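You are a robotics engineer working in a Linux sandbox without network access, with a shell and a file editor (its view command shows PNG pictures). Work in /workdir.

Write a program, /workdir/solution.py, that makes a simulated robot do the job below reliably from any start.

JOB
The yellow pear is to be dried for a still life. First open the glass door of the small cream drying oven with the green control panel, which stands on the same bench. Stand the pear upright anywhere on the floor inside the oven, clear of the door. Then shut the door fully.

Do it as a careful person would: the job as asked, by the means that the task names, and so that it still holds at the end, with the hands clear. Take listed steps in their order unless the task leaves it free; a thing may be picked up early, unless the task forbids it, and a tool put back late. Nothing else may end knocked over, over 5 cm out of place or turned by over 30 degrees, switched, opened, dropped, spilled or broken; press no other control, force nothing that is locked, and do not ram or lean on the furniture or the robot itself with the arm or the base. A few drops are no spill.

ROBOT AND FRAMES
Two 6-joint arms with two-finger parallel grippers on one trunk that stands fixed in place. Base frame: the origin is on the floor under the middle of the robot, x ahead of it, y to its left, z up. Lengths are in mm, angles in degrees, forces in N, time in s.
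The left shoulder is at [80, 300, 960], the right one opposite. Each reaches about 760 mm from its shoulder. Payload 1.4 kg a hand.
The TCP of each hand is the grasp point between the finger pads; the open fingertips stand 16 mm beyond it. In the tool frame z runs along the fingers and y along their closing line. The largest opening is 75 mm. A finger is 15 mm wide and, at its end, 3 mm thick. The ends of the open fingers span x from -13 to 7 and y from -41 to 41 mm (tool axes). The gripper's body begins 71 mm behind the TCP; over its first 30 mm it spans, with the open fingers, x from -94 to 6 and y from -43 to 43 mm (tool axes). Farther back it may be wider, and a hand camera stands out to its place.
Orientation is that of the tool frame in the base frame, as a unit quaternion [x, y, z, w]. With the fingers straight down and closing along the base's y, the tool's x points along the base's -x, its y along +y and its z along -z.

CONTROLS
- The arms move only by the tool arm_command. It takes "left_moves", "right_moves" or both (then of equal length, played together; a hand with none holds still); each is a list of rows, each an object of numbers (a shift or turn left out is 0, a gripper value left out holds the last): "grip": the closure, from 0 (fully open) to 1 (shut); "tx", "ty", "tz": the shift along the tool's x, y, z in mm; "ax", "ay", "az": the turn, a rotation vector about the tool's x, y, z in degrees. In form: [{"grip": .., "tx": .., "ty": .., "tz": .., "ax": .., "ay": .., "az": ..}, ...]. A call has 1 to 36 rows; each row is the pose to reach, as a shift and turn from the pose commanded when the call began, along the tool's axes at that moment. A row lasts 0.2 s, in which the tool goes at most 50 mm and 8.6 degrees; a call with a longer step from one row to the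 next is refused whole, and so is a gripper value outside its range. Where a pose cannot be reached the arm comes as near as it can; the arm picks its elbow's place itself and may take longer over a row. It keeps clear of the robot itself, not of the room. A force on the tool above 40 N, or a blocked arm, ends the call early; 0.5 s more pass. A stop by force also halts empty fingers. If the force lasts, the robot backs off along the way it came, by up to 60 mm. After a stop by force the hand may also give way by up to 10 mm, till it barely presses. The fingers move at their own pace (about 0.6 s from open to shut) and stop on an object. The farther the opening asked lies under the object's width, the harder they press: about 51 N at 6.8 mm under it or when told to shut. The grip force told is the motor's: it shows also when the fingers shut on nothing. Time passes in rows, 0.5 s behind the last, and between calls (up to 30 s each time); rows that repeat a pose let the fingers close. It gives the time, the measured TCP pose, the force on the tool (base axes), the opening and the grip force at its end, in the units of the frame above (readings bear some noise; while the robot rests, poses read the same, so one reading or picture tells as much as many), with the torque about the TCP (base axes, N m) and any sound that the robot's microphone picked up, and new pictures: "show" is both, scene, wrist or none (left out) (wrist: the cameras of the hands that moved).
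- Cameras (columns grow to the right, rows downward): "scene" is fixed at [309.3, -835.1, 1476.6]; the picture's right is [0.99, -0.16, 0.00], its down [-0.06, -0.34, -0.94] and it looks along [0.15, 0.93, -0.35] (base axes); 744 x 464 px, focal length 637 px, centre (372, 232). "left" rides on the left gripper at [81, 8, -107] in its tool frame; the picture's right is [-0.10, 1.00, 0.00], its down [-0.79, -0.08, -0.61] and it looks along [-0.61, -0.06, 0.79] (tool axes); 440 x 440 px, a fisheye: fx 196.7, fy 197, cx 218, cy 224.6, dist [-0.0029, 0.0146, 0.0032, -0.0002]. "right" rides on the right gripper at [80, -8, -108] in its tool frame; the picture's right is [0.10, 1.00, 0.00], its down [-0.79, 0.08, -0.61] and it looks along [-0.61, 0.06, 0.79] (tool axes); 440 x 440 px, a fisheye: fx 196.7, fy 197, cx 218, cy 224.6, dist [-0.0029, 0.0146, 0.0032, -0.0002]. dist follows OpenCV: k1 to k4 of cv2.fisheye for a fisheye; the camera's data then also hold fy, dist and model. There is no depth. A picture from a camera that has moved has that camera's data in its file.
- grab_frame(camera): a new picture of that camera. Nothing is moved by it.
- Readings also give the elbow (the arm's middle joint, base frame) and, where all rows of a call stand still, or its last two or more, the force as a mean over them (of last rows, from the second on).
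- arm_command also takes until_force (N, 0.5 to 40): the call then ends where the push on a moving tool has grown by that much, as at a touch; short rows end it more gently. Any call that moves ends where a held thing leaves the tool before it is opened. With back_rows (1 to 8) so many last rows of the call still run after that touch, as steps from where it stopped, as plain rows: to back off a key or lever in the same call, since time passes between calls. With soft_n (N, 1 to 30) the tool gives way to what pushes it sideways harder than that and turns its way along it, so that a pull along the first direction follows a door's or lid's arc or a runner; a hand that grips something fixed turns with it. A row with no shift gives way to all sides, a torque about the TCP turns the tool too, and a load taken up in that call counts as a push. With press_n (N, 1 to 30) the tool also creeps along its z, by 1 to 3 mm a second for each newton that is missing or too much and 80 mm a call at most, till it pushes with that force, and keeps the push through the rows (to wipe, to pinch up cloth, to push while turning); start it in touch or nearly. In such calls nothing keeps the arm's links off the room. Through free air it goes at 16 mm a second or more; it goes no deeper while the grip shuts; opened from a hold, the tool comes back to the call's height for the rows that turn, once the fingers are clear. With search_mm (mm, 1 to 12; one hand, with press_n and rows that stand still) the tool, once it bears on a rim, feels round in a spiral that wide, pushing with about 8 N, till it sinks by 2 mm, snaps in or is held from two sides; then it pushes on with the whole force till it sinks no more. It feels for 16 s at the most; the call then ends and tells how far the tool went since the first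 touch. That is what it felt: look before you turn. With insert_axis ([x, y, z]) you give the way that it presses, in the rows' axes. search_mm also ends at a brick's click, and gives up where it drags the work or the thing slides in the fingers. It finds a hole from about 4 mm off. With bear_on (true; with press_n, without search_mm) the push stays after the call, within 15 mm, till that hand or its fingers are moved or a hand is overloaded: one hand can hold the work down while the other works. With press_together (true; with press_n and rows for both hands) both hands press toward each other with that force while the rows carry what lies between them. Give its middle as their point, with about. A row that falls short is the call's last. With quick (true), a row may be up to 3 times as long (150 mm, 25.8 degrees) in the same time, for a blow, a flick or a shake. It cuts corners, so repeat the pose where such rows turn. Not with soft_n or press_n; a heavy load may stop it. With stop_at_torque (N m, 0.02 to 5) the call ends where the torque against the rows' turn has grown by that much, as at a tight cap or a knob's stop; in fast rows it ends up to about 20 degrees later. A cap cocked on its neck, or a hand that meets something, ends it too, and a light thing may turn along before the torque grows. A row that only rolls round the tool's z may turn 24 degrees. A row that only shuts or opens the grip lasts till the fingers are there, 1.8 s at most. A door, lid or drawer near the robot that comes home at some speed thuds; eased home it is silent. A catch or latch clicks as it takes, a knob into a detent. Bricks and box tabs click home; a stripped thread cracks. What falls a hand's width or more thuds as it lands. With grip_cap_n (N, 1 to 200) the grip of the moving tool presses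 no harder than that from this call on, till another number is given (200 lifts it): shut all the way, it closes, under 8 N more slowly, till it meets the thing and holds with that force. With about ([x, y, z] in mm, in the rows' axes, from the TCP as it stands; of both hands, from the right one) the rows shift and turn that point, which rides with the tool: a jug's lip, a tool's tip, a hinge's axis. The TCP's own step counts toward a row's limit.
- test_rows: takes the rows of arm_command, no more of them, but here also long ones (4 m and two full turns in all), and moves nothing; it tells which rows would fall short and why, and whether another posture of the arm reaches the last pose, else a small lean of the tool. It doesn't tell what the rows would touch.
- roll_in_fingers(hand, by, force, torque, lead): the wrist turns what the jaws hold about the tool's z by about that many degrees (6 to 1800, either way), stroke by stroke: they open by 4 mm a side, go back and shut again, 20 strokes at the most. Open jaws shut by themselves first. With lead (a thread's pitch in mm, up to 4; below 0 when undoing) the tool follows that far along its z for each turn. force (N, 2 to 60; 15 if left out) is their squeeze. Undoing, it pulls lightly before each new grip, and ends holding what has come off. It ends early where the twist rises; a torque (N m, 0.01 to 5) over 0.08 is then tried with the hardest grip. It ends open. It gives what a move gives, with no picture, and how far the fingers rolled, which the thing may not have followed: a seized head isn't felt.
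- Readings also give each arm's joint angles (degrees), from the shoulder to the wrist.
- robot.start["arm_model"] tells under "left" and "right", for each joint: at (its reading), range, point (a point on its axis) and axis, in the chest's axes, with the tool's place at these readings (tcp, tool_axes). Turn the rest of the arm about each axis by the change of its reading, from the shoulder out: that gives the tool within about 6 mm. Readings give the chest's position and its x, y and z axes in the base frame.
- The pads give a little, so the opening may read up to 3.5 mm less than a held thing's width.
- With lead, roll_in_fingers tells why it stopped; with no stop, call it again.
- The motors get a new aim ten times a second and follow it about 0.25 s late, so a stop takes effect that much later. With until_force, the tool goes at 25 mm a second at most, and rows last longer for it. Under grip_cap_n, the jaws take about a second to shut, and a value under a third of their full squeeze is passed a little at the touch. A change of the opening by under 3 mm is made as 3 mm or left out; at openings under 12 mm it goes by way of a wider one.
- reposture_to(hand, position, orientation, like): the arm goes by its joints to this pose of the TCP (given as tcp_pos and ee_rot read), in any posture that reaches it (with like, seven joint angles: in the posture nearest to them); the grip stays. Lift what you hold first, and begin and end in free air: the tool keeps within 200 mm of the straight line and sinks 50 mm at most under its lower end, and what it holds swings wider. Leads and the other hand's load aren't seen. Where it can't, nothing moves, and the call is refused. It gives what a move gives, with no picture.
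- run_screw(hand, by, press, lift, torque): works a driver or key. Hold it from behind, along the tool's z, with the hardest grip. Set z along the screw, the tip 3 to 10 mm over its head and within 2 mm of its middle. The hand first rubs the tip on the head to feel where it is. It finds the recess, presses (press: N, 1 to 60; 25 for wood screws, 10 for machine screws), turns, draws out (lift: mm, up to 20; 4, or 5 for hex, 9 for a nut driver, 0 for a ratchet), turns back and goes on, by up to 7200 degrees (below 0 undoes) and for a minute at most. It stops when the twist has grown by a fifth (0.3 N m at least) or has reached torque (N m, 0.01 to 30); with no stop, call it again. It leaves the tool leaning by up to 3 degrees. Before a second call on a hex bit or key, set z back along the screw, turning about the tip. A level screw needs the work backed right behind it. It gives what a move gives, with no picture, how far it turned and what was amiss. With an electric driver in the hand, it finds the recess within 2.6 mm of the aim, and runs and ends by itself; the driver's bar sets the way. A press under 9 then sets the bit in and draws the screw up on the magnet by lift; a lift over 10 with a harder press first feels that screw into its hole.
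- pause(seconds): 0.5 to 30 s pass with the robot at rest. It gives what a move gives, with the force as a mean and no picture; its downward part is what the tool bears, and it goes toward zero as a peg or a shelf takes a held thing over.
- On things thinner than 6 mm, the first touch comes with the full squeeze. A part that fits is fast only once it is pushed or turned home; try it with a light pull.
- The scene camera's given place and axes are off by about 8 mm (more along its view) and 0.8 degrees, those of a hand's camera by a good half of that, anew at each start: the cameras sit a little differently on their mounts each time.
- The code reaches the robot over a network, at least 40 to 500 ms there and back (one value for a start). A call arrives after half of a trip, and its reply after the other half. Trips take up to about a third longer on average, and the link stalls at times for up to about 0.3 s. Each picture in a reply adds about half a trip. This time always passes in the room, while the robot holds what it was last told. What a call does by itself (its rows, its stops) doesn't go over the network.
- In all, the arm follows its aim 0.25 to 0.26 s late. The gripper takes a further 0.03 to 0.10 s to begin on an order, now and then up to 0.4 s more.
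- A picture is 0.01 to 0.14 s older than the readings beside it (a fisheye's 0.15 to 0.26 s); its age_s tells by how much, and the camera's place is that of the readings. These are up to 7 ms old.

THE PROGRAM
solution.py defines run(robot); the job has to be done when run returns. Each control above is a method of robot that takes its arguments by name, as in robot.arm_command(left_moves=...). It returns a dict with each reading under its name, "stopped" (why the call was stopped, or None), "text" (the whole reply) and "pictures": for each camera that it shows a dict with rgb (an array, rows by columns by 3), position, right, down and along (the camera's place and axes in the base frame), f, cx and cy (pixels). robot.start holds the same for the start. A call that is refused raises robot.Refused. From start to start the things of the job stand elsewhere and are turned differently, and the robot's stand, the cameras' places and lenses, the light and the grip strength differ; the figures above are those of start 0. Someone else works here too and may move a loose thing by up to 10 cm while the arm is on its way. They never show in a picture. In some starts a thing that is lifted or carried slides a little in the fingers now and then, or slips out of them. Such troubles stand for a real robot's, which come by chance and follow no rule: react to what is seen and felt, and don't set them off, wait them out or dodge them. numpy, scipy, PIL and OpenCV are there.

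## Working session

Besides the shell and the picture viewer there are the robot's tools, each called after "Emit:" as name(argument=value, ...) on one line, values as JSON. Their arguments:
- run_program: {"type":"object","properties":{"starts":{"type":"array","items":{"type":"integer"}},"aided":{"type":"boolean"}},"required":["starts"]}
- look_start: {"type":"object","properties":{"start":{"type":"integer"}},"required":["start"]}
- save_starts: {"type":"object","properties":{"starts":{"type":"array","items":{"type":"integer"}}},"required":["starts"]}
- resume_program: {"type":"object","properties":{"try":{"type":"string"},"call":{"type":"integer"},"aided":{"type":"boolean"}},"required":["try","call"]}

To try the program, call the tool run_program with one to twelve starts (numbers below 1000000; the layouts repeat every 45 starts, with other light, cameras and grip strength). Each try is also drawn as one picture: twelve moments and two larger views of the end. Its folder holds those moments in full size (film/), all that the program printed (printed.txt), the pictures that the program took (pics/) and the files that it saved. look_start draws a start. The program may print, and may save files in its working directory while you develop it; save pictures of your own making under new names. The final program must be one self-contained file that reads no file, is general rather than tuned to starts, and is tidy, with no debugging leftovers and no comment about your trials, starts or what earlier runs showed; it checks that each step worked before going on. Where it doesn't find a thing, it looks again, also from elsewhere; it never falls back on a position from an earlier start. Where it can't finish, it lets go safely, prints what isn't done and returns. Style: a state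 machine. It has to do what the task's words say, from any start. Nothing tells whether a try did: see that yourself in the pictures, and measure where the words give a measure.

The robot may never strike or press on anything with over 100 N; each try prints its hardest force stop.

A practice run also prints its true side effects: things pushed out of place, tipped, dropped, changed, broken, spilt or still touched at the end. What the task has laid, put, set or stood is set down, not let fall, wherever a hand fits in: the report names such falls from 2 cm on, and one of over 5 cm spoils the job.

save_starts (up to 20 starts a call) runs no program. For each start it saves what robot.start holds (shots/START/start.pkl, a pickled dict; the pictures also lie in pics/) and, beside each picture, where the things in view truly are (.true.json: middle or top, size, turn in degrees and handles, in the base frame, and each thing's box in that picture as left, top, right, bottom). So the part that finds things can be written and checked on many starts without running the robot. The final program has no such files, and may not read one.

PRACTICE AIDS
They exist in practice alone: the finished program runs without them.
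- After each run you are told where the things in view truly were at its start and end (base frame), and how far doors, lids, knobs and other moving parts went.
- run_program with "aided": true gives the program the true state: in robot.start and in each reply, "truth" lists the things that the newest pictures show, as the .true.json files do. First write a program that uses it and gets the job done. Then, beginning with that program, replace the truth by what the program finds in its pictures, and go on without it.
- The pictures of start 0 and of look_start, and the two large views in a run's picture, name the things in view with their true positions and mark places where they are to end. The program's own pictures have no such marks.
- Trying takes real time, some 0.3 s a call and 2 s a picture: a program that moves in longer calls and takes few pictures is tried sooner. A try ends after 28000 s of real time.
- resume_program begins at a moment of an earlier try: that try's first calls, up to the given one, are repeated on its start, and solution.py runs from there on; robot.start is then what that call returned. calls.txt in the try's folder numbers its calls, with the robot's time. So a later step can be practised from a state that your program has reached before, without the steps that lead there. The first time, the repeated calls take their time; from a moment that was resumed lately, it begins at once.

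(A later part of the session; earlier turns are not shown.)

```bash
cd /workdir && ls src dev runs && wc -l src/* && cat dev/wrap.py && cat dev/build.py
```

```text
dev:
ba.py
ba2.pkl
ba2.py
build.py
e1.py
e2.py
fing.py
fitq.py
geo.py
k0.py
kin0.py
lib.py
m0.png
m12.png
m18.png
m24.png
m36.png
m6.png
mont.py
pearfit.py
pearfit2.py
pics.py
summ.py
t1.py
t2.py
t3.py
t4.py
t5.py
t6.py
t7.py
trk.py
v.png
v0.png
wrap.py
x1.py

runs:
004_start0
005_start19
005_start23
005_start32
006_start19
007_start19
007_start23
007_start32
008_start32
009_start0
009_start19

src:
10_geometry.py
20_picture.py
30_models.py
40_sight.py
42_door.py
45_pear.py
50_room.py
60_plans.py
70_arm.py
80_job.py
  149 src/10_geometry.py
  146 src/20_picture.py
  119 src/30_models.py
  134 src/40_sight.py
   32 src/42_door.py
  117 src/45_pear.py
  150 src/50_room.py
  125 src/60_plans.py
  109 src/70_arm.py
  326 src/80_job.py
 1407 total


# ---- dev logging wrapper
import pickle as _pk, time as _tm, traceback as _tb, sys as _sys
np.set_printoptions(precision=1, suppress=True, linewidth=200)
LOG = []
NOTES = []
def note(*a):
    NOTES.append(f'[{len(LOG)}] ' + ' '.join(str(x) for x in a))
class _Proxy:
    def __init__(s, robot):
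        s._r = robot; s.start = robot.start; s.Refused = robot.Refused
    def __getattr__(s, name):
        f = getattr(s._r, name)
        def call(**kw):
            r = f(**kw)
            fr = _sys._getframe(1); names = []; job = JOBS[-1] if JOBS else None
            while fr is not None and fr.f_code.co_name not in ('run', '_run'):
                names.append(fr.f_code.co_name)
                fr = fr.f_back
            e = dict(name=name, kw=kw, r=dict(r), stack=names[::-1])
            if job is not None:
                e.update(state=job.calibration.state.copy(), cov=job.calibration.covariance.copy(), door=job.door, pear=job.pear,
                         aimed={h: a.aimed_joints.copy() for h, a in job.arms.items()}, lead={h: a.lead.copy() for h, a in job.arms.items()})
            LOG.append(e)
            return r
        return call
JOBS = []
_init = Job.__init__
def _init2(self, robot):
    _init(self, robot); JOBS.append(self)
Job.__init__ = _init2
_run = run
def run(robot):
    t = _tm.process_time()
    try:
        _run(_Proxy(robot))
    except Exception:
        print(_tb.format_exc()[-900:])
    finally:
        note('cpu', round(_tm.process_time() - t))
        _pk.dump(dict(start=dict(robot.start), log=LOG), open('log.pkl', 'wb'))
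        open('notes.txt', 'w').write('\n'.join(NOTES) + '\n')
def _correction(job, view):
    import copy
    c = copy.deepcopy(job.calibration); a = c.camera(view); ok = c.see_oven(view, job.door)
    return difference(c.camera(view), a) if ok else None
import sys,glob,re
mode=sys.argv[1] if len(sys.argv)>1 else 'dev'
src=''.join(open(f).read() for f in sorted(glob.glob('/workdir/src/*.py')))
if mode=='final':
    src=re.sub(r'(?m)^ *note\(.*\n','',src)
else:
    for extra in sys.argv[2:]: src+='\n\n'+open(extra).read()
    src+=open('/workdir/dev/wrap.py').read()
compile(src,'solution.py','exec')
open('/workdir/solution.py','w').write(src)
print(len(src.splitlines()),'lines')
```

```bash
cd /workdir && cat src/70_arm.py src/80_job.py
```

```text
# -------------------------------------------------------------------- moving

FAST, CAREFUL, SLOW = 36.0, 18.0, 7.0  # mm in a row of 0.2 s
FRICTION_LAG = np.array([0.2, 0.55, 0.4, 0.5, 0.3, 0.25])  # degrees that each joint stops short
PEAR_SAG = np.array([0, 0.1, 0.1, 0.37, 0.37, 0.37])  # degrees that it gives, per mm/degree of lever


class Setback(Exception):
    """A step didn't work out; the program lets go, looks again and decides anew."""


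class Arm:
    """Moves one hand through poses given in the oven's frame."""

    def __init__(self, robot, hand, calibration):
        self.robot, self.hand, self.calibration = robot, hand, calibration
        self.reply, self.loaded = robot.start, False
        self.aim_at_reading()

    def reading(self):
        return tool_reading(self.reply, self.hand)

    def joints(self):
        return self.reading()[0] + self.calibration.offsets(self.hand)

    def tool(self):
        return self.calibration.tool(self.hand, self.reading())

    def aimed_tool(self):
        return self.calibration.tool(self.hand, (self.aimed_joints, forward(self.hand, self.aimed_joints)))

    def opening(self):
        return self.reply[self.hand + "_gripper_width"]

    def aim_at_reading(self):
        self.aimed_joints, self.command = self.reading()
        self.rub, self.trim = np.zeros((2, 6))

    def synchronise(self):
        """Makes the pose that the arm stands in its commanded one, which rows count from."""
        joints, tool = self.reading()
        self.reply = self.robot.reposture_to(hand=self.hand, position=self.reply[self.hand + "_tcp_pos"],
                                             orientation=self.reply[self.hand + "_ee_rot"],
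                                             like=self.reply[self.hand + "_joint angles"])
        self.aimed_joints, self.command = joints, tool
        self.rub, self.trim = np.zeros((2, 6))

    def send(self, commands, extra=(), **options):
        """Plays base-frame poses as rows; False if the robot stopped on the way."""
        for first in range(0, len(commands), 36):
            part = commands[first:first + 36]
            rows = [dict(zip(("tx", "ty", "tz", "ax", "ay", "az"), step.tolist()), **dict(extra))
                    for step in difference(inverse(self.command) @ part, np.eye(4))]
            self.reply = self.robot.arm_command(**{self.hand + "_moves": rows}, **options)
            self.command = part[-1]
            if self.reply["stopped"]:
                self.aim_at_reading()
                return False
        return True

    def follow(self, tools, speed, **options):
        """Goes through the poses, easing in and out. Each joint's command leads by
        what friction and the pear's weight take away."""
        joints = solve_joints(self.hand, self.calibration.oven() @ tools) - self.calibration.offsets(self.hand)
        leads = np.zeros(joints.shape) + self.trim
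        for lead, change in zip(leads, np.diff(joints, axis=0, prepend=self.aimed_joints[None])):
            self.rub = (self.rub + 5 * change).clip(-FRICTION_LAG, FRICTION_LAG)
            lead += self.rub
        if self.loaded:
            heights = forward(self.hand, joints[:, None] + np.eye(7, 6))[..., 2, 3]
            leads += PEAR_SAG * (heights[:, :6] - heights[:, 6:])
        self.aimed_joints = joints[-1]
        commands = forward(self.hand, (joints + leads).clip(JOINT_LOW - 2, JOINT_HIGH + 2))
        commands = np.concatenate([self.command[None], commands])
        steps = difference(commands[1:], commands[:-1])
        progress = np.r_[0, np.cumsum(extent(steps) + 1e-6)]
        rows = np.arange(1, int(progress[-1] / speed) + 4)
        paces = np.minimum(rows, rows[::-1]).clip(0, 3)
        at = np.interp(np.cumsum(paces) / paces.sum() * progress[-1], progress, np.arange(len(commands)))
        index = at.astype(int).clip(0, len(steps) - 1)
        return self.send(nudged(commands[index], steps[index] * (at - index)[:, None]), **options)

    def go(self, tools, speed):
        if not self.follow(tools, speed):
            raise Setback(f"the {self.hand} arm was {self.reply['stopped']}")

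    def go_straight(self, goal, speed):
        self.go(straight(self.aimed_tool(), goal), speed)

    def settle(self, sideways):
        """Makes up for what the soft joints have fallen short, till the tool is within so many
        mm of its aim along the fingers' closing line and within 4 mm otherwise."""
        goal, joints = self.aimed_tool(), self.aimed_joints
        for _ in range(3):
            miss = (inverse(goal) @ self.tool())[:3, 3]
            if abs(miss[1]) < sideways and norm(miss) < 4:
                return
            self.aimed_joints = self.reading()[0]
            self.trim = (self.trim + 0.8 * (joints - self.aimed_joints)).clip(-2, 2)
            self.go(goal[None], SLOW)

    def set_fingers(self, opening, force=200):
        self.send(np.repeat(self.command[None], 4, 0), {"grip": 1 - opening / FULL_OPENING}, grip_cap_n=force)

    def look(self):
        self.send(np.repeat(self.command[None], 2, 0), show="wrist")
        return View(self.reply, self.hand)


# ------------------------------------------------------------------- the job

OTHER = {"left": "right", "right": "left"}
PEAR_GRIP = 36
MOST_STATES, MOST_SETBACKS = 90, 10


class Impossible(Exception):
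    """The job can't be finished."""


class Job:
    """The state machine: each state is a method that returns the next state."""

    def __init__(self, robot):
        self.robot, self.calibration = robot, Calibration(robot.start)
        self.arms = {hand: Arm(robot, hand, self.calibration) for hand in MIRROR}
        self.door, self.pear, self.held = 0.0, None, None
        self.busy = self.stroke = self.transfer = self.site = None
        self.pressed_home = True

    def run(self):
        state, setbacks = self.find_oven, 0
        try:
            for _ in range(MOST_STATES):
                note('STATE', state.__name__, self.arms['left'].reply['clock'])
                try:
                    state = state()
                except (Setback, self.robot.Refused) as setback:
                    print(f"Setback in {state.__name__}: {setback}")
                    state, setbacks = self.let_go, setbacks + 1
                if state is None:
                    return print("Done: the pear stands in the oven and the door is shut.")
                if setbacks > MOST_SETBACKS:
                    break
            raise Impossible("too many tries have failed")
        except Impossible as reason:
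            self.give_up(reason)

    # ---- looking and getting about

    def space(self, hand, **changes):
        other = self.arms[OTHER[hand]]
        spheres = np.concatenate(arm_spheres(other.hand, other.joints(), FULL_OPENING))
        return Space(hand, self.calibration.oven(), spheres, self.arms[hand].opening(),
                     self.door, self.pear, self.held)._replace(**changes)

    def spaces(self, **changes):
        return [self.space(hand, **changes) for hand in MIRROR]

    def lookout(self, hand, heading, slope=30):
        """The arm drawn in and raised, its camera facing this way."""
        tool = pose(turn("z", heading), ARM_FOOT[hand]) @ pose(pointing(0, slope), (230, 0, 160))
        return inverse(self.calibration.oven()) @ tool

    def travel(self, arm, goal, speed=FAST, headroom=200):
        way = self.space(arm.hand).route(arm.aimed_tool(), goal, headroom)
        if way is None:
            raise Setback(f"no free way for the {arm.hand} arm")
        arm.trim[:] = 0
        arm.go(way, speed)

    def withdraw(self, arm):
        target = carry(self.calibration.oven(), (-100, -250, 0))
        goal = self.lookout(arm.hand, np.clip(bearing(target - ARM_FOOT[arm.hand]), -45, 45))
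        if extent(difference(goal, arm.tool())) > 30:
            self.travel(arm, goal)

    def observe(self, arm):
        view = arm.look()
        note('observe', arm.hand, 'miss', difference(arm.tool(), arm.aimed_tool())[:3], 'corr', _correction(self, view))
        self.calibration.see_oven(view, self.door)
        return view

    def sight_pear(self, views):
        """The resting pear's pose from the nearest of the views that show it, or None."""
        sightings = [(norm(pear[:3, 3] - self.calibration.camera(view)[:3, 3]), pear) for view in views
                     for pear in [see_resting_pear(self.calibration, view)] if pear is not None]
        note('sight', [(int(d), str(p[:3, 3]), int(lean(p))) for d, p in sightings])
        return min(sightings, key=lambda sighting: sighting[0], default=(0, None))[1]

    def pear_is_in(self):
        return (self.pear is not None and lean(self.pear) < 15 and in_oven(self.pear[:3, 3])
                and self.pear[0, 3] > FRONT + PEAR_RADIUS + 6)

    # ---- states

    def find_oven(self):
        for arm in self.arms.values():
            self.calibration.see_fingers(View(self.robot.start, arm.hand))
            raised = pose(pointing(0, 72), ARM_FOOT[arm.hand] + (235, 0, 45))
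            arm.go(straight(arm.aimed_tool(), raised, self.lookout(arm.hand, 0)), FAST)
            arm.synchronise()
        for heading in (0, 40, -40):
            for arm in self.arms.values():
                if heading:
                    arm.go_straight(self.lookout(arm.hand, heading), FAST)
            if self.calibration.find_oven([arm.look() for arm in self.arms.values()]):
                return self.survey
        raise Impossible("the oven wasn't found")

    def survey(self):
        """With both hands clear, sees how the door and the pear stand."""
        for arm in sorted(self.arms.values(), key=lambda arm: arm is not self.busy):
            self.withdraw(arm)
        self.busy = None
        views = [self.observe(arm) for arm in self.arms.values()]
        seen = see_door(self.calibration, views, self.door, DOOR_STOP)
        note('door seen', seen, 'expected', self.door)
        if seen is not None and abs(seen - self.door) > 3:
            self.door, self.pressed_home = seen, False
        pear = self.sight_pear(views)
        if pear is None and not (self.pear_is_in() and self.door < 60):
            return self.search_pear
        self.pear = self.pear if pear is None else pear
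        return self.decide

    def search_pear(self):
        for arm in self.arms.values():
            self.busy = arm
            for heading, slope in ((0, 55), (-45, 55), (45, 55), (-20, 15), (20, 15)):
                self.travel(arm, self.lookout(arm.hand, heading, slope))
                pear = self.sight_pear([self.observe(arm)])
                if pear is not None:
                    self.pear = pear
                    self.withdraw(arm)
                    return self.decide
            self.withdraw(arm)
        self.pear = None
        raise Impossible("the pear wasn't found")

    def decide(self):
        if self.pear_is_in():
            return None if self.pressed_home else self.plan_door(-1)
        trials = [(angle, [oven_site().placings(space) for space in self.spaces(door=angle)])
                  for angle in (self.door, 87, 94, 102) if angle >= 70]
        merits = [max(merits.max() for _, merits in placings) for _, placings in trials]
        if max(merits) < 0:
            raise Impossible("neither arm reaches into the oven")
        wanted, placings = next(trial for trial, merit in zip(trials, merits)
                                if merit >= max(merits) - (3 if trial[0] == self.door else 0.5))
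        spaces = self.spaces(door=wanted)
        self.transfer, self.site = best_transfer(spaces, self.pear, placings), oven_site()
        note('wanted', wanted, np.round(merits), 'direct', self.transfer and round(self.transfer.merit))
        if self.transfer is not None and norm(self.pear[:2, 3]) > SWING_RADIUS:
            return self.take_pear if wanted == self.door else self.plan_door(wanted)
        if self.transfer is not None and wanted == self.door:
            return self.take_pear
        spots = bench_spots()
        onward = [best_transfer(spaces, pose(position=spot), placings) for spot in spots]
        usable = [transfer is not None for transfer in onward]
        if any(usable):
            penalties = np.array([64 - transfer.merit for transfer in onward if transfer is not None])
            self.site = Site(spots[usable], penalties + 0.1 * (BENCH_EDGE + 90 - spots[usable, 0]).clip(0))
            self.transfer = best_transfer(self.spaces(), self.pear, [self.site.placings(s) for s in self.spaces()])
            if self.transfer is not None:
                return self.take_pear
        raise Impossible("no hand can take the pear where it is")

    def plan_door(self, goal):
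        self.stroke = best_stroke(self.spaces(), self.door, max(goal, 0))
        if self.stroke is None:
            raise Impossible("no hand can move the door from where it is")
        note('stroke', self.stroke.hand, self.stroke.angles[[0, -1]], round(self.stroke.cost, 2))
        return self.take_handle

    def take_handle(self):
        arm = self.busy = self.arms[self.stroke.hand]
        arm.set_fingers(HANDLE_OPENING)
        self.travel(arm, backed(self.stroke.tools[0], HANDLE_STAND_OFF))
        view = self.observe(arm)
        if self.door > 3:
            seen = see_door(self.calibration, [view], self.door, 8)
            note('door near', seen, 'expected', self.door)
            if seen is None:
                raise Setback("the door isn't where it was")
            self.stroke = self.stroke._replace(tools=door_pose(np.linspace(seen - self.door, 0, len(self.stroke.tools)))
                                               @ self.stroke.tools)
            self.door = seen
        arm.go_straight(self.stroke.tools[0], CAREFUL)
        arm.settle(3)
        arm.set_fingers(0)
        if not 5 < arm.opening() < 14:
            raise Setback("the fingers have missed the handle")
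        pear = self.sight_pear([self.observe(self.arms[OTHER[arm.hand]])])
        if pear is not None and norm(pear[:2, 3] - self.pear[:2, 3]) > 25:
            self.pear = pear
            raise Setback("the pear has been moved")
        return self.swing_door

    def swing_door(self):
        arm, (_, angles, tools, _) = self.busy, self.stroke
        ajar, self.pressed_home = angles < 10, False
        turning_point = np.flatnonzero(ajar != ajar[0])[:1]
        try:
            for part in np.split(np.arange(len(angles)), turning_point):
                arm.go(straight(arm.aimed_tool(), *tools[part]), SLOW if ajar[part[0]] else CAREFUL)
            if angles[-1] == 0:
                arm.follow(straight(tools[-1], shifted(tools[-1], 14 * X_AXIS)), 2.5, until_force=28)
        finally:
            handle = carry(arm.tool(), -HANDLE_DEPTH * Z_AXIS)
            self.door = max((bearing(HANDLE) - bearing(handle) + 90) % 360 - 90, 0)
            note('door by hand', round(self.door, 1), handle, arm.reply[arm.hand + '_ft_force'], arm.opening(), arm.reply['stopped'])
        if arm.opening() < 5:
            raise Setback("the handle has slipped from the fingers")
        if angles[-1] == 0 and self.door < 2:
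            self.door, self.pressed_home = 0.0, True
        return self.let_go

    def take_pear(self):
        arm = self.busy = self.arms[self.transfer.hand]
        pick = self.transfer.pick
        arm.set_fingers(FULL_OPENING)
        distances = [distance for distance in (130, STAND_OFF)
                     if self.space(arm.hand, touching="pear").leeway(backed(pick, distance)[None]) > LEAST_LEEWAY]
        for distance in distances or [STAND_OFF]:
            self.travel(arm, backed(pick, distance))
            pear = self.sight_pear([self.observe(arm)])
            if pear is None:
                raise Setback("the pear isn't where it was")
            shift, self.pear = pear[:3, 3] - self.pear[:3, 3], pear
            if norm(shift) > 25:
                raise Setback("the pear has been moved")
            pick = shifted(pick, shift)
        arm.go_straight(backed(pick, 36), CAREFUL)
        arm.settle(1.2)
        arm.go_straight(pick, SLOW)
        arm.settle(2)
        arm.set_fingers(0, PEAR_GRIP)
        note('gripped', arm.opening(), (inverse(arm.tool()) @ self.pear)[:3, 3])
        if not 54 < arm.opening() < 69:
            raise Setback("the fingers have missed the pear's belly")
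        standing = self.pear if lean(self.pear) > 15 else pose(position=self.pear[:3, 3])
        self.held, self.pear = inverse(arm.tool()) @ standing, None
        self.held[1, 3] = 0
        arm.loaded = True
        return self.carry_pear

    def check_grip(self, arm):
        pear = see_held_pear(self.calibration, self.observe(arm), arm.tool() @ self.held)
        note('held', arm.opening(), pear is not None and difference(inverse(arm.tool()) @ pear, self.held))
        if arm.opening() < 50 or pear is None:
            raise Setback("the pear has slipped")
        self.held = inverse(arm.tool()) @ pear

    def placing(self, arm):
        """Where the hand stands the pear up, as it now sits in the fingers."""
        grasp = inverse(self.held)
        grasp = pose(turn("z", -bearing(np.cross(grasp[:3, 1], Z_AXIS)))) @ grasp
        tilts = np.array([0, -3, 3, -6, 6, -10, 10])
        tools, merits = self.site.placings(self.space(arm.hand, held=None), pose(turn("y", tilts)) @ grasp)
        if merits.max() < 0:
            raise Setback("the pear sits askew in the fingers")
        best = np.where(merits < 0, -np.inf, merits - 0.7 * abs(tilts)).argmax()
        note('placing', tools[best, :3, 3], tilts[best], merits)
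        return tools[best]

    def carry_pear(self):
        arm = self.busy
        into_oven = in_oven(self.site.spots[0])
        arm.go_straight(shifted(arm.aimed_tool(), 42 * Z_AXIS), SLOW)
        self.check_grip(arm)
        place = self.placing(arm)
        if into_oven:
            before = shifted(place, 20 * Z_AXIS - (place[0, 3] + 50) * place[:3, 2] * [1, 1, 0] / place[0, 2])
            self.travel(arm, before, CAREFUL, headroom=0)
            self.check_grip(arm)
            place = self.placing(arm)
        self.travel(arm, shifted(place, (18 if into_oven else 30) * Z_AXIS), CAREFUL, headroom=0)
        self.transfer = self.transfer._replace(place=place)
        return self.set_pear_down

    def set_pear_down(self):
        arm = self.busy
        self.check_grip(arm)
        place = self.placing(arm)
        arm.go_straight(shifted(place, 12 * Z_AXIS), SLOW)
        arm.settle(4)
        arm.go_straight(place, SLOW)
        note('down', difference(arm.tool(), place))
        arm.loaded = False
        arm.go_straight(shifted(place, -2 * Z_AXIS), 4)
        note('unloaded', difference(arm.tool(), place))
        self.pear, self.held = arm.tool() @ self.held, None
        return self.let_go

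    def let_go(self):
        """Frees the hand that has been at work and draws it back a little."""
        arm = self.busy
        if arm is None:
            return self.survey
        if self.held is not None and arm.opening() > 50:
            self.lower_pear(arm)
        self.held, arm.loaded = None, False
        if arm.opening() < HANDLE_OPENING - 5 or HANDLE_OPENING + 5 < arm.opening() < FULL_OPENING - 4:
            arm.follow(arm.tool()[None], SLOW)
            arm.set_fingers(HANDLE_OPENING if norm(arm.tool()[:3, 3] - carry(door_pose(self.door), HANDLE)) < 50
                            else FULL_OPENING)
        here = arm.aimed_tool()
        if self.space(arm.hand).leeway(backed(here, STAND_OFF)[None]) > 0:
            arm.go_straight(backed(here, STAND_OFF), SLOW * 1.5)
        return self.survey

    def lower_pear(self, arm):
        """Lowers the held pear onto what is under it."""
        pear = arm.tool() @ self.held
        drop = carry(pear, PEAR_RINGS)[..., 2].min() - FLOOR * in_oven(pear[:3, 3])
        arm.follow(straight(arm.tool(), shifted(arm.tool(), -drop * Z_AXIS)), SLOW, until_force=15)
        self.pear = arm.tool() @ self.held

    def give_up(self, reason):
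        try:
            self.let_go()
            if self.busy is not None:
                self.withdraw(self.busy)
        except (Setback, self.robot.Refused) as setback:
            print(f"The hand couldn't be drawn back: {setback}")
        undone = ["the pear doesn't stand in the oven"] * (not self.pear_is_in())
        undone += ["the door isn't shut"] * (not self.pressed_home)
        print(f"Not done, as {reason}: {' and '.join(undone) or 'the end state is unchecked'}.")


def run(robot):
    Job(robot).run()
```

```bash
cd /workdir && cat src/10_geometry.py src/30_models.py src/50_room.py
```

```text
from typing import NamedTuple

import cv2
import numpy as np
from scipy.ndimage import map_coordinates
from scipy.optimize import least_squares
from scipy.sparse.csgraph import dijkstra
from scipy.spatial.transform import Rotation

X_AXIS, Y_AXIS, Z_AXIS = np.eye(3)


# ------------------------------------------------------------------ geometry

def turn(axis, degrees):
    """Rotation matrices about the axis "x", "y" or "z"."""
    angle = np.radians(degrees)
    k = "xyz".index(axis)
    i, j = (k + 1) % 3, (k + 2) % 3
    rotation = np.zeros(np.shape(angle) + (3, 3))
    rotation[..., k, k] = 1
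    rotation[..., i, i] = rotation[..., j, j] = np.cos(angle)
    rotation[..., j, i], rotation[..., i, j] = np.sin(angle), -np.sin(angle)
    return rotation


def pose(rotation=np.eye(3), position=(0, 0, 0)):
    shape = np.broadcast_shapes(np.shape(rotation)[:-2], np.shape(position)[:-1])
    result = np.zeros(shape + (4, 4))
    result[..., :3, :3], result[..., :3, 3], result[..., 3, 3] = rotation, position, 1
    return result


def inverse(frame):
    return np.linalg.inv(frame)


def carry(frame, points):
    """Points given in a frame, expressed in the frame's parent."""
    points = np.asarray(points, float)
    if points.ndim == 1:
        return frame[..., :3, :3] @ points + frame[..., :3, 3]
    return points @ np.swapaxes(frame[..., :3, :3], -1, -2) + frame[..., None, :3, 3]


def shifted(frame, shift):
    return pose(frame[..., :3, :3], frame[..., :3, 3] + shift)


def nudged(frame, step):
    """The frame shifted by step[:3] and turned by step[3:], along its parent's axes."""
    rotation = Rotation.from_rotvec(step[..., 3:], degrees=True).as_matrix()
    return pose(rotation @ frame[..., :3, :3], frame[..., :3, 3] + step[..., :3])


def difference(a, b):
    """The step that nudges frame b to frame a."""
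    rotation = Rotation.from_matrix(a[..., :3, :3] @ np.swapaxes(b[..., :3, :3], -1, -2))
    return np.concatenate([a[..., :3, 3] - b[..., :3, 3], rotation.as_rotvec(degrees=True)], -1)


def norm(vectors):
    return np.linalg.norm(vectors, axis=-1)


def extent(steps):
    """The size of a step in mm, with a degree counted as 5.5 mm."""
    return np.maximum(norm(steps[..., :3]), 5.5 * norm(steps[..., 3:]))


def unit(vectors):
    return vectors / (norm(vectors)[..., None] + 1e-9)


def bearing(vector):
    return np.degrees(np.arctan2(vector[..., 1], vector[..., 0]))


def pointing(yaw, pitch, roll=0.0):
    """Tool orientation: fingers toward yaw, sloping down by pitch, camera underneath."""
    return turn("z", yaw) @ turn("y", 90 + np.asarray(pitch)) @ turn("z", roll)


def backed(tool, distance):
    """The tool drawn back along its fingers."""
    return shifted(tool, -distance * tool[..., :3, 2])


def straight(*frames):
    """Closely spaced poses along straight lines through the frames."""
    poses = [frames[0][None]]
    for a, b in zip(frames, frames[1:]):
        step = difference(b, a)
        count = int(extent(step) / 12) + 1
        poses.append(nudged(a, step * np.arange(1, count + 1)[:, None] / count))
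    return np.concatenate(poses)


def grid(*axes):
    """All combinations of the values, as one flat array for each axis."""
    return [values.ravel() for values in np.meshgrid(*axes, indexing="ij")]


# ---------------------------------------------------------------- kinematics

MIRROR = {"left": -1, "right": 1}
ARM_FOOT = {"left": np.array([60.0, 300, 960]), "right": np.array([60.0, -300, 960])}
SHOULDER_OFFSET, UPPER_ARM, FOREARM, WRIST_LINK = 20.0, 264.0, (-60.0, 0, 245.0), 74.0
WRIST_TO_TCP = np.array([44.0, 0, 166.3])
JOINT_LOW = np.array([-140.0, -85, 18, -86, 5, -115])
JOINT_HIGH = np.array([140.0, 115, 172, 86, 175, 115])
STRETCHED_ELBOW = np.degrees(np.arctan2(-FOREARM[0], FOREARM[2]))
FULL_OPENING = 75.0


def link_frames(hand, joints):
    """Base-frame poses of upper arm, forearm, wrist link and tool."""
    side, q = MIRROR[hand], np.moveaxis(joints, -1, 0)
    foot = pose(turn("z", side * q[0]), ARM_FOOT[hand])
    upper = foot @ pose(turn("y", q[1]), SHOULDER_OFFSET * X_AXIS)
    fore = upper @ pose(turn("y", q[2]), UPPER_ARM * Z_AXIS)
    wrist = fore @ pose(turn("y", q[3]), FOREARM)
    flange = wrist @ pose(turn("x", side * (q[4] - 90)) @ turn("z", side * q[5]), WRIST_LINK * Z_AXIS)
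    return upper, fore, wrist, flange @ pose(position=WRIST_TO_TCP)


def forward(hand, joints):
    return link_frames(hand, joints)[-1]


def solve_joints(hand, tool):
    """Elbow-up joint angles for base-frame tool poses; the arm is stretched where they are too far."""
    side = MIRROR[hand]
    wrist = carry(tool, -WRIST_TO_TCP) - ARM_FOOT[hand]
    heading = bearing(wrist)
    local = turn("z", -heading) @ tool[..., :3, :3]
    slope = (np.degrees(np.arctan2(local[..., 0, 2], local[..., 2, 2])) + 60) % 360 - 60
    swivel = -np.degrees(np.arcsin(local[..., 1, 2].clip(-1, 1)))
    roll = bearing((turn("x", -swivel) @ turn("y", -slope) @ local)[..., 0])
    out = norm(wrist[..., :2]) - SHOULDER_OFFSET - WRIST_LINK * np.sin(np.radians(slope))
    up = wrist[..., 2] - WRIST_LINK * np.cos(np.radians(slope))
    fore = norm(FOREARM)
    cosine = (out ** 2 + up ** 2 - UPPER_ARM ** 2 - fore ** 2) / (2 * UPPER_ARM * fore)
    bend = np.arccos(cosine.clip(-1, 1))
    shoulder = np.degrees(np.arctan2(out, up)
                          - np.arctan2(fore * np.sin(bend), UPPER_ARM + fore * np.cos(bend)))
    elbow = np.degrees(bend) + STRETCHED_ELBOW
    return np.stack([side * heading, shoulder, elbow, slope - shoulder - elbow,
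                     90 + side * swivel, side * roll], -1)


# -------------------------------------------------------- shapes of the things
# The oven's frame has its origin on the bench under the door's hinge; x points
# into the oven, y to the left and z up. All plans are made in this frame.

FRONT, OVEN_LEFT, PANEL_LEFT, OVEN_RIGHT, OVEN_HEIGHT = 16.0, 2.0, -318.0, -407.0, 289.0
CHAMBER_LEFT, CHAMBER_RIGHT, CHAMBER_BACK, FLOOR, CEILING = -13.0, -303.0, 270.0, 50.0, 275.0
DOOR_WIDTH, DOOR_THICKNESS, DOOR_BOTTOM, DOOR_TOP, DOOR_STOP = 316.0, 13.0, 52.0, 288.0, 115.0
WINDOW = (-26.0, -279.5, 78.0, 262.0)
HANDLE, HANDLE_RADIUS = np.array([-36.0, -296, 170]), 5.0
PANEL_MIDDLE = np.array([FRONT, -363, 150])
BENCH_EDGE = -303.0

# The pear's frame has its origin in the belly and z toward the stem. The outline
# gives radius and height, from the middle of the foot to the top.
BELLY = 30.0
PEAR_OUTLINE = np.array([(0, 0), (15, 0), (27, 8.5), (32.7, 24), (32, 36), (26, 55),
                         (16, 74), (13, 86), (3.5, 96), (0, 96)]) - [0, BELLY]
PEAR_RADIUS = 33.0
PEAR_SIZE = 68.0  # the root of the area that it shows
PEAR_SPHERES = np.array([(0, 0, 1, 31), (0, 0, 28, 23), (0, 0, 52, 14), (0, 0, 73, 6)], float)
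PEAR_RINGS = np.stack([np.insert(PEAR_OUTLINE, 1, 0, 1) @ turn("z", spin) for spin in range(0, 360, 20)], 1)
PEAR_SLICES = np.concatenate([PEAR_RINGS[:-1], PEAR_RINGS[1:]], 1)


def door_pose(angle):
    return pose(turn("z", -np.asarray(angle, float)))


def upright_lines(x, y, low, high, rising, measure, count):
    return [((x, y, low), (x, y, high), rising * Y_AXIS, measure, count)]


def level_lines(x, left, right, z, rising, measure, count):
    return [((x, left, z), (x, right, z), rising * Z_AXIS, measure, count)]


def patch_lines(left, right, low, high, brighter, count):
    return (upright_lines(FRONT, left, low, high, -brighter, BRIGHT, count)
            + upright_lines(FRONT, right, low, high, brighter, BRIGHT, count)
            + level_lines(FRONT, left, right, low, brighter, BRIGHT, 7)
            + level_lines(FRONT, left, right, high, -brighter, BRIGHT, 7))


def oven_edges(eye, door_shut):
    """The edges of the oven's front that show from a place."""
    x, y, z = eye
    lines = (patch_lines(-333, -393, 209.5, 231, -1, 3)        # display
             + patch_lines(-330, -396, 65, 131.5, 1, 7)        # plate of the power knob
             + level_lines(FRONT, OVEN_LEFT, OVEN_RIGHT, 0.7, -1, WARM, 32)
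             + upright_lines(FRONT, PANEL_LEFT, 0, FLOOR, 1, BRIGHT, 4))
    if z < OVEN_HEIGHT:
        lines += level_lines(FRONT, PANEL_LEFT, OVEN_RIGHT, OVEN_HEIGHT, 1, BRIGHT, 8)
    if y > OVEN_RIGHT:
        lines += upright_lines(FRONT, OVEN_RIGHT, 0, OVEN_HEIGHT, -1, BRIGHT, 20)
    else:
        lines += [((FRONT, OVEN_RIGHT, 0.7), (300, OVEN_RIGHT, 0.7), -Z_AXIS, WARM, 12)]
    if y < OVEN_LEFT:
        lines += upright_lines(FRONT, OVEN_LEFT, 0, FLOOR, 1, WARM, 4)
    if door_shut and y > -300:
        lines += upright_lines(0, -DOOR_WIDTH, DOOR_BOTTOM, DOOR_TOP, 1, BRIGHT, 16)
    else:
        lines += upright_lines(FRONT, PANEL_LEFT, FLOOR, OVEN_HEIGHT, 1, BRIGHT, 16)
    if not door_shut:
        lines += (level_lines(FRONT, CHAMBER_LEFT, CHAMBER_RIGHT, CEILING, 1, BRIGHT, 12)
                  + upright_lines(FRONT, CHAMBER_RIGHT, FLOOR, CEILING, -1, BRIGHT, 10))
        if z < FLOOR:
            lines += level_lines(FRONT, CHAMBER_LEFT, CHAMBER_RIGHT, FLOOR, -1, BRIGHT, 20)
    else:
        left, right, low, high = WINDOW
        lines += (level_lines(0, 0, -DOOR_WIDTH, DOOR_BOTTOM, 1, BRIGHT, 20)
                  + level_lines(0, left, right, high, 1, BRIGHT, 16)
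                  + level_lines(DOOR_THICKNESS * (z > low), left, right, low, -1, BRIGHT, 16)
                  + upright_lines(DOOR_THICKNESS * (y < left), left, low, high, 1, BRIGHT, 12)
                  + upright_lines(DOOR_THICKNESS * (y > right), right, low, high, -1, BRIGHT, 12))
    return Edges(lines)


def door_outline(eye):
    """Points on the door's and its handle's outline as seen from a place, and the
    directions of the edges there; all in the door's frame."""
    lines = []
    for (left, right, low, high), outward in (((0, -DOOR_WIDTH, DOOR_BOTTOM, DOOR_TOP), 1), (WINDOW, -1)):
        corners = np.array([(0, left, low), (0, right, low), (0, right, high), (0, left, high)], float)
        for a, b, side in zip(corners, np.roll(corners, -1, 0), (-Z_AXIS, -Y_AXIS, Z_AXIS, Y_AXIS)):
            depth = DOOR_THICKNESS * ((eye[0] < 0) == (outward * side @ (eye - a) > 0)) * X_AXIS
            if outward == 1 or not 0 < eye[0] < DOOR_THICKNESS:
                lines.append((a + depth, b + depth, side, BRIGHT, 4 if a[1] == b[1] > -100 else 16))
    if eye[0] < 0:
        beside = unit(np.cross(eye - HANDLE, Z_AXIS))
        for middle in (HANDLE + HANDLE_RADIUS * beside, HANDLE - HANDLE_RADIUS * beside):
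            lines.append((middle - 42 * Z_AXIS, middle + 42 * Z_AXIS, beside, BRIGHT, 10))
    return Edges(lines)


def finger_edges(hand):
    """The outline of the open fingers as their own camera sees it, in the tool frame."""
    outlines = [(-1, [(-3.2, 37.5, 15.8), (-20.1, 37.5, -1.5), (-35, 37.5, -25.2), (-48.7, 37.5, -45.7)]),
                (1, [(7, 40, 10.4), (7, 45.3, -18.7), (7, 52.8, -38), (7, 62.3, -53.9)]),
                (1, [(-0.5, -37.5, 14.7), (-17.6, -37.5, -1), (-29, -37.5, -19.8), (-38.3, -37.5, -35.6)]),
                (-1, [(7, -40.5, 10.3), (7, -45.3, -14.5), (7, -54.1, -35.4), (7, -60.2, -52), (7, -60.3, -65.6)])]
    flip = np.array([1, MIRROR[hand], 1])
    return Edges([(a * flip, b * flip, rising * flip * Y_AXIS, BRIGHT, 5)
                  for rising, corners in outlines for a, b in zip(corners, corners[1:])])


def box_outline(low, high):
    """Points along the edges of a box."""
    shares = np.array(grid(*[np.linspace(0, 1, 9)] * 3)).T
    return low + shares[(shares % 1 == 0).sum(1) >= 2] * np.subtract(high, low)


def gripper_parts(opening):
    """Points whose hulls cover the fingers and the gripper's body, in the tool frame."""
    finger = np.array([(7, 0, 16), (7, 3.5, 16), (-6, 0, 16), (-20, 0, -2), (-55, 0, -55),
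                       (7, 0, -60), (7, 25, -54), (7, 25, -68)]) + opening / 2 * Y_AXIS
    return [finger, finger * [1, -1, 1], box_outline((-94, -50, -101), (6, 50, -69)),
            box_outline((-74, -28, -230), (-14, 28, -100))]


# ------------------------------------------------------------- keeping clear

# Spheres (x, y, z, radius) that cover the robot's parts, each in its link's frame.
FINGER_SPHERES = np.array([(0.5, 1, 11, 5), (0, 3, -3, 6), (-13, 3, -3, 6), (-2, 5, -20, 8), (-24, 5, -20, 8),
                           (-4, 9, -40, 11), (-35, 8, -40, 11), (-6, 12, -58, 13), (-45, 10, -56, 13),
                           (-80, 8, -58, 13)], float)
HAND_SPHERES = np.array([(x, y, -89, 21) for x in (-75, -44, -13) for y in (-32, 0, 32)]
                        + [(-44, 0, z, 35) for z in (-125, -160, -195)]
                        + [(x, 0, -117, 10) for x in (5, 25, 45, 65)], float)
CAMERA_SPHERE = np.array([88.0, -8, -116, 18])
WRIST_SPHERES = np.array([(0, 0, 0, 38), (-62, 0, 70, 42), (-30, 0, 35, 35)], float)
FOREARM_SPHERES = np.array([(0, 0, 0, 48)] + [(-60, 0, z, 38) for z in range(0, 245, 40)], float)
UPPER_SPHERES = np.array([(0, 0, z, 42) for z in range(20, 264, 50)], float)

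# Boxes (low corner, high corner): in the oven's frame, the door's and the base frame.
BENCH_BOXES = np.array([
    [(BENCH_EDGE, -2000, -70), (600, 2000, 0)],
    [(BENCH_EDGE - 25, -2000, -900), (600, 2000, -70)],                          # drawers
    [(FRONT, OVEN_RIGHT, 0), (316, OVEN_LEFT, FLOOR)],
    [(FRONT, OVEN_RIGHT, CEILING), (316, OVEN_LEFT, OVEN_HEIGHT)],
    [(FRONT, CHAMBER_LEFT, 0), (316, OVEN_LEFT, OVEN_HEIGHT)],
    [(FRONT, OVEN_RIGHT, 0), (316, CHAMBER_RIGHT, OVEN_HEIGHT)],
    [(CHAMBER_BACK, OVEN_RIGHT, 0), (316, OVEN_LEFT, OVEN_HEIGHT)],
    [(-10, -395, 65), (FRONT, -335, 200)],                                       # controls
    [(-150, 230, 0), (400, 700, 150)],                                           # neighbours on the bench
    [(-200, -1000, 0), (400, -630, 450)]])
DOOR_BOXES = np.array([[(0, -DOOR_WIDTH, DOOR_BOTTOM), (DOOR_THICKNESS, 0, DOOR_TOP)],
                       [(-41, -301, 118), (-31, -291, 222)],                     # the handle and its posts
                       [(-41, -301, 118), (0, -291, 132)], [(-41, -301, 208), (0, -291, 222)]])
TRUNK_BOXES = np.array([[(-70, -480, 0), (180, 480, 900)], [(-65, -40, 0), (15, 40, 1900)]], float)


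def placed(frame, spheres):
    points = carry(frame, spheres[:, :3])
    return np.concatenate([points, np.broadcast_to(spheres[:, 3:], points.shape[:-1] + (1,))], -1)


def box_gaps(spheres, frame, boxes):
    """The distance of each sphere from the nearest box."""
    points = carry(inverse(frame), spheres[..., :3]).astype(np.float32)
    gaps = []
    for low, high in boxes.astype(np.float32):
        x, y, z = (np.maximum(low[k] - points[..., k], points[..., k] - high[k]) for k in range(3))
        outside = np.sqrt(np.maximum(x, 0) ** 2 + np.maximum(y, 0) ** 2 + np.maximum(z, 0) ** 2)
        gaps.append(outside + np.minimum(np.maximum(np.maximum(x, y), z), 0))
    return np.min(gaps, 0) - spheres[..., 3]


def sphere_gaps(spheres, others):
    """The distance of each sphere from the nearest of the others."""
    return np.min([norm(spheres[..., :3] - other[..., None, :3]) - other[..., None, 3]
                   for other in np.moveaxis(others, -2, 0)], 0) - spheres[..., 3]


def arm_spheres(hand, joints, opening):
    """The spheres of the fingers, the hand, the forearm and the upper arm, in the base frame."""
    upper, fore, wrist, tool = link_frames(hand, joints)
    finger = FINGER_SPHERES + [0, opening / 2, 0, 0]
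    body = np.vstack([HAND_SPHERES, CAMERA_SPHERE * [1, MIRROR[hand], 1, 1]])
    return (placed(tool, np.vstack([finger, finger * [1, -1, 1, 1]])),
            np.concatenate([placed(tool, body), placed(wrist, WRIST_SPHERES)], -2),
            placed(fore, FOREARM_SPHERES), placed(upper, UPPER_SPHERES))


class Space(NamedTuple):
    """What one arm has to keep clear of. Its fingers may be meant to touch the
    "door" or the "pear"; held is the pear's pose in the tool frame."""

    hand: str
    oven: np.ndarray
    other_arm: np.ndarray
    opening: float
    door: float
    pear: np.ndarray = None
    held: np.ndarray = None
    touching: str = ""

    def joints(self, tools):
        return solve_joints(self.hand, self.oven @ tools)

    def leeway(self, tools):
        """For each tool pose, the least gap in mm, with the room left in the joints counted as a gap."""
        joints = self.joints(tools)
        spare_reach = 516 * (1 - np.cos(np.radians(joints[:, 2] - STRETCHED_ELBOW) / 2))
        leeway = np.minimum(10 + 5 * np.minimum(joints - JOINT_LOW, JOINT_HIGH - joints).min(-1), 2 * spare_reach)
        valid = leeway > 0
        if valid.any():
            door = np.broadcast_to(self.door, valid.shape)[valid]
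            leeway[valid] = np.minimum(leeway[valid], self.gaps(joints[valid], door))
        return leeway

    def gaps(self, joints, door):
        fingers, hand, forearm, upper_arm = arm_spheres(self.hand, joints, self.opening)
        parts = [fingers, hand, forearm]
        if self.held is not None:
            parts.append(placed(forward(self.hand, joints) @ self.held, PEAR_SPHERES))
        moving, count = np.concatenate(parts, -2), fingers.shape[-2]
        everything = np.concatenate([moving, upper_arm], -2)
        from_door = box_gaps(everything, self.oven @ door_pose(door), DOOR_BOXES)
        if self.touching == "door":
            from_door[:, :count] += np.tile((FINGER_SPHERES[:, 2] + 20).clip(0, 25), 2)
        gaps = [from_door, box_gaps(everything, self.oven, BENCH_BOXES),
                box_gaps(moving, np.eye(4), TRUNK_BOXES) - 10,
                sphere_gaps(moving, self.other_arm) - 20, sphere_gaps(hand, upper_arm) - 10]
        if self.pear is not None:
            near = moving[:, count:] if self.touching == "pear" else moving
            gaps.append(sphere_gaps(near, placed(self.oven @ self.pear, PEAR_SPHERES)))
        return np.concatenate(gaps, -1).min(-1)

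    def route(self, start, goal, headroom=200, margin=22):
        """Tool poses from start to goal through free air, or None. The way keeps the
        margin where the ends allow it, and rises over them by the headroom at most."""
        direct = straight(start, goal)
        ends = direct[[0, -1]]
        at_ends = self.leeway(ends) - 1.5

        def free(tools):
            away = norm(tools[:, None, :3, 3] - ends[:, :3, 3])
            return self.leeway(tools) >= np.minimum(margin, (at_ends + 0.1 * away).min(1))

        def passable(tools):
            return (abs(np.diff(self.joints(tools), axis=0)) < 12).all() and free(tools).all()

        if passable(direct):
            return direct
        random = np.random.default_rng(0)
        shares = random.uniform(-0.3, 1.3, 1500).clip(0, 1)
        steps = random.normal(0, [150, 150, 130, 0, 0, 35], (1500, 6)) * random.uniform(0.2, 1, (1500, 1))
        vias = nudged(direct[(shares * (len(direct) - 1)).astype(int)], steps)
        vias[:, 2, 3] = vias[:, 2, 3].clip(ends[:, 2, 3].min(), ends[:, 2, 3].max() + headroom)
        nodes = np.concatenate([ends, vias[free(vias)][:160]])
        costs = np.array([extent(difference(nodes, node)) + 50 for node in nodes])
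        checked = set()
        for _ in range(900):
            distances, previous = dijkstra(costs, indices=1, return_predecessors=True)
            if np.isinf(distances[0]):
                break
            chain = [0]
            while chain[-1] != 1:
                chain.append(previous[chain[-1]])
            for a, b in set(zip(chain, chain[1:])) - checked:
                if not passable(straight(nodes[a], nodes[b])):
                    costs[a, b] = costs[b, a] = 0
                    break
                checked.add((a, b))
            else:
                return straight(*nodes[chain])
        return None
```

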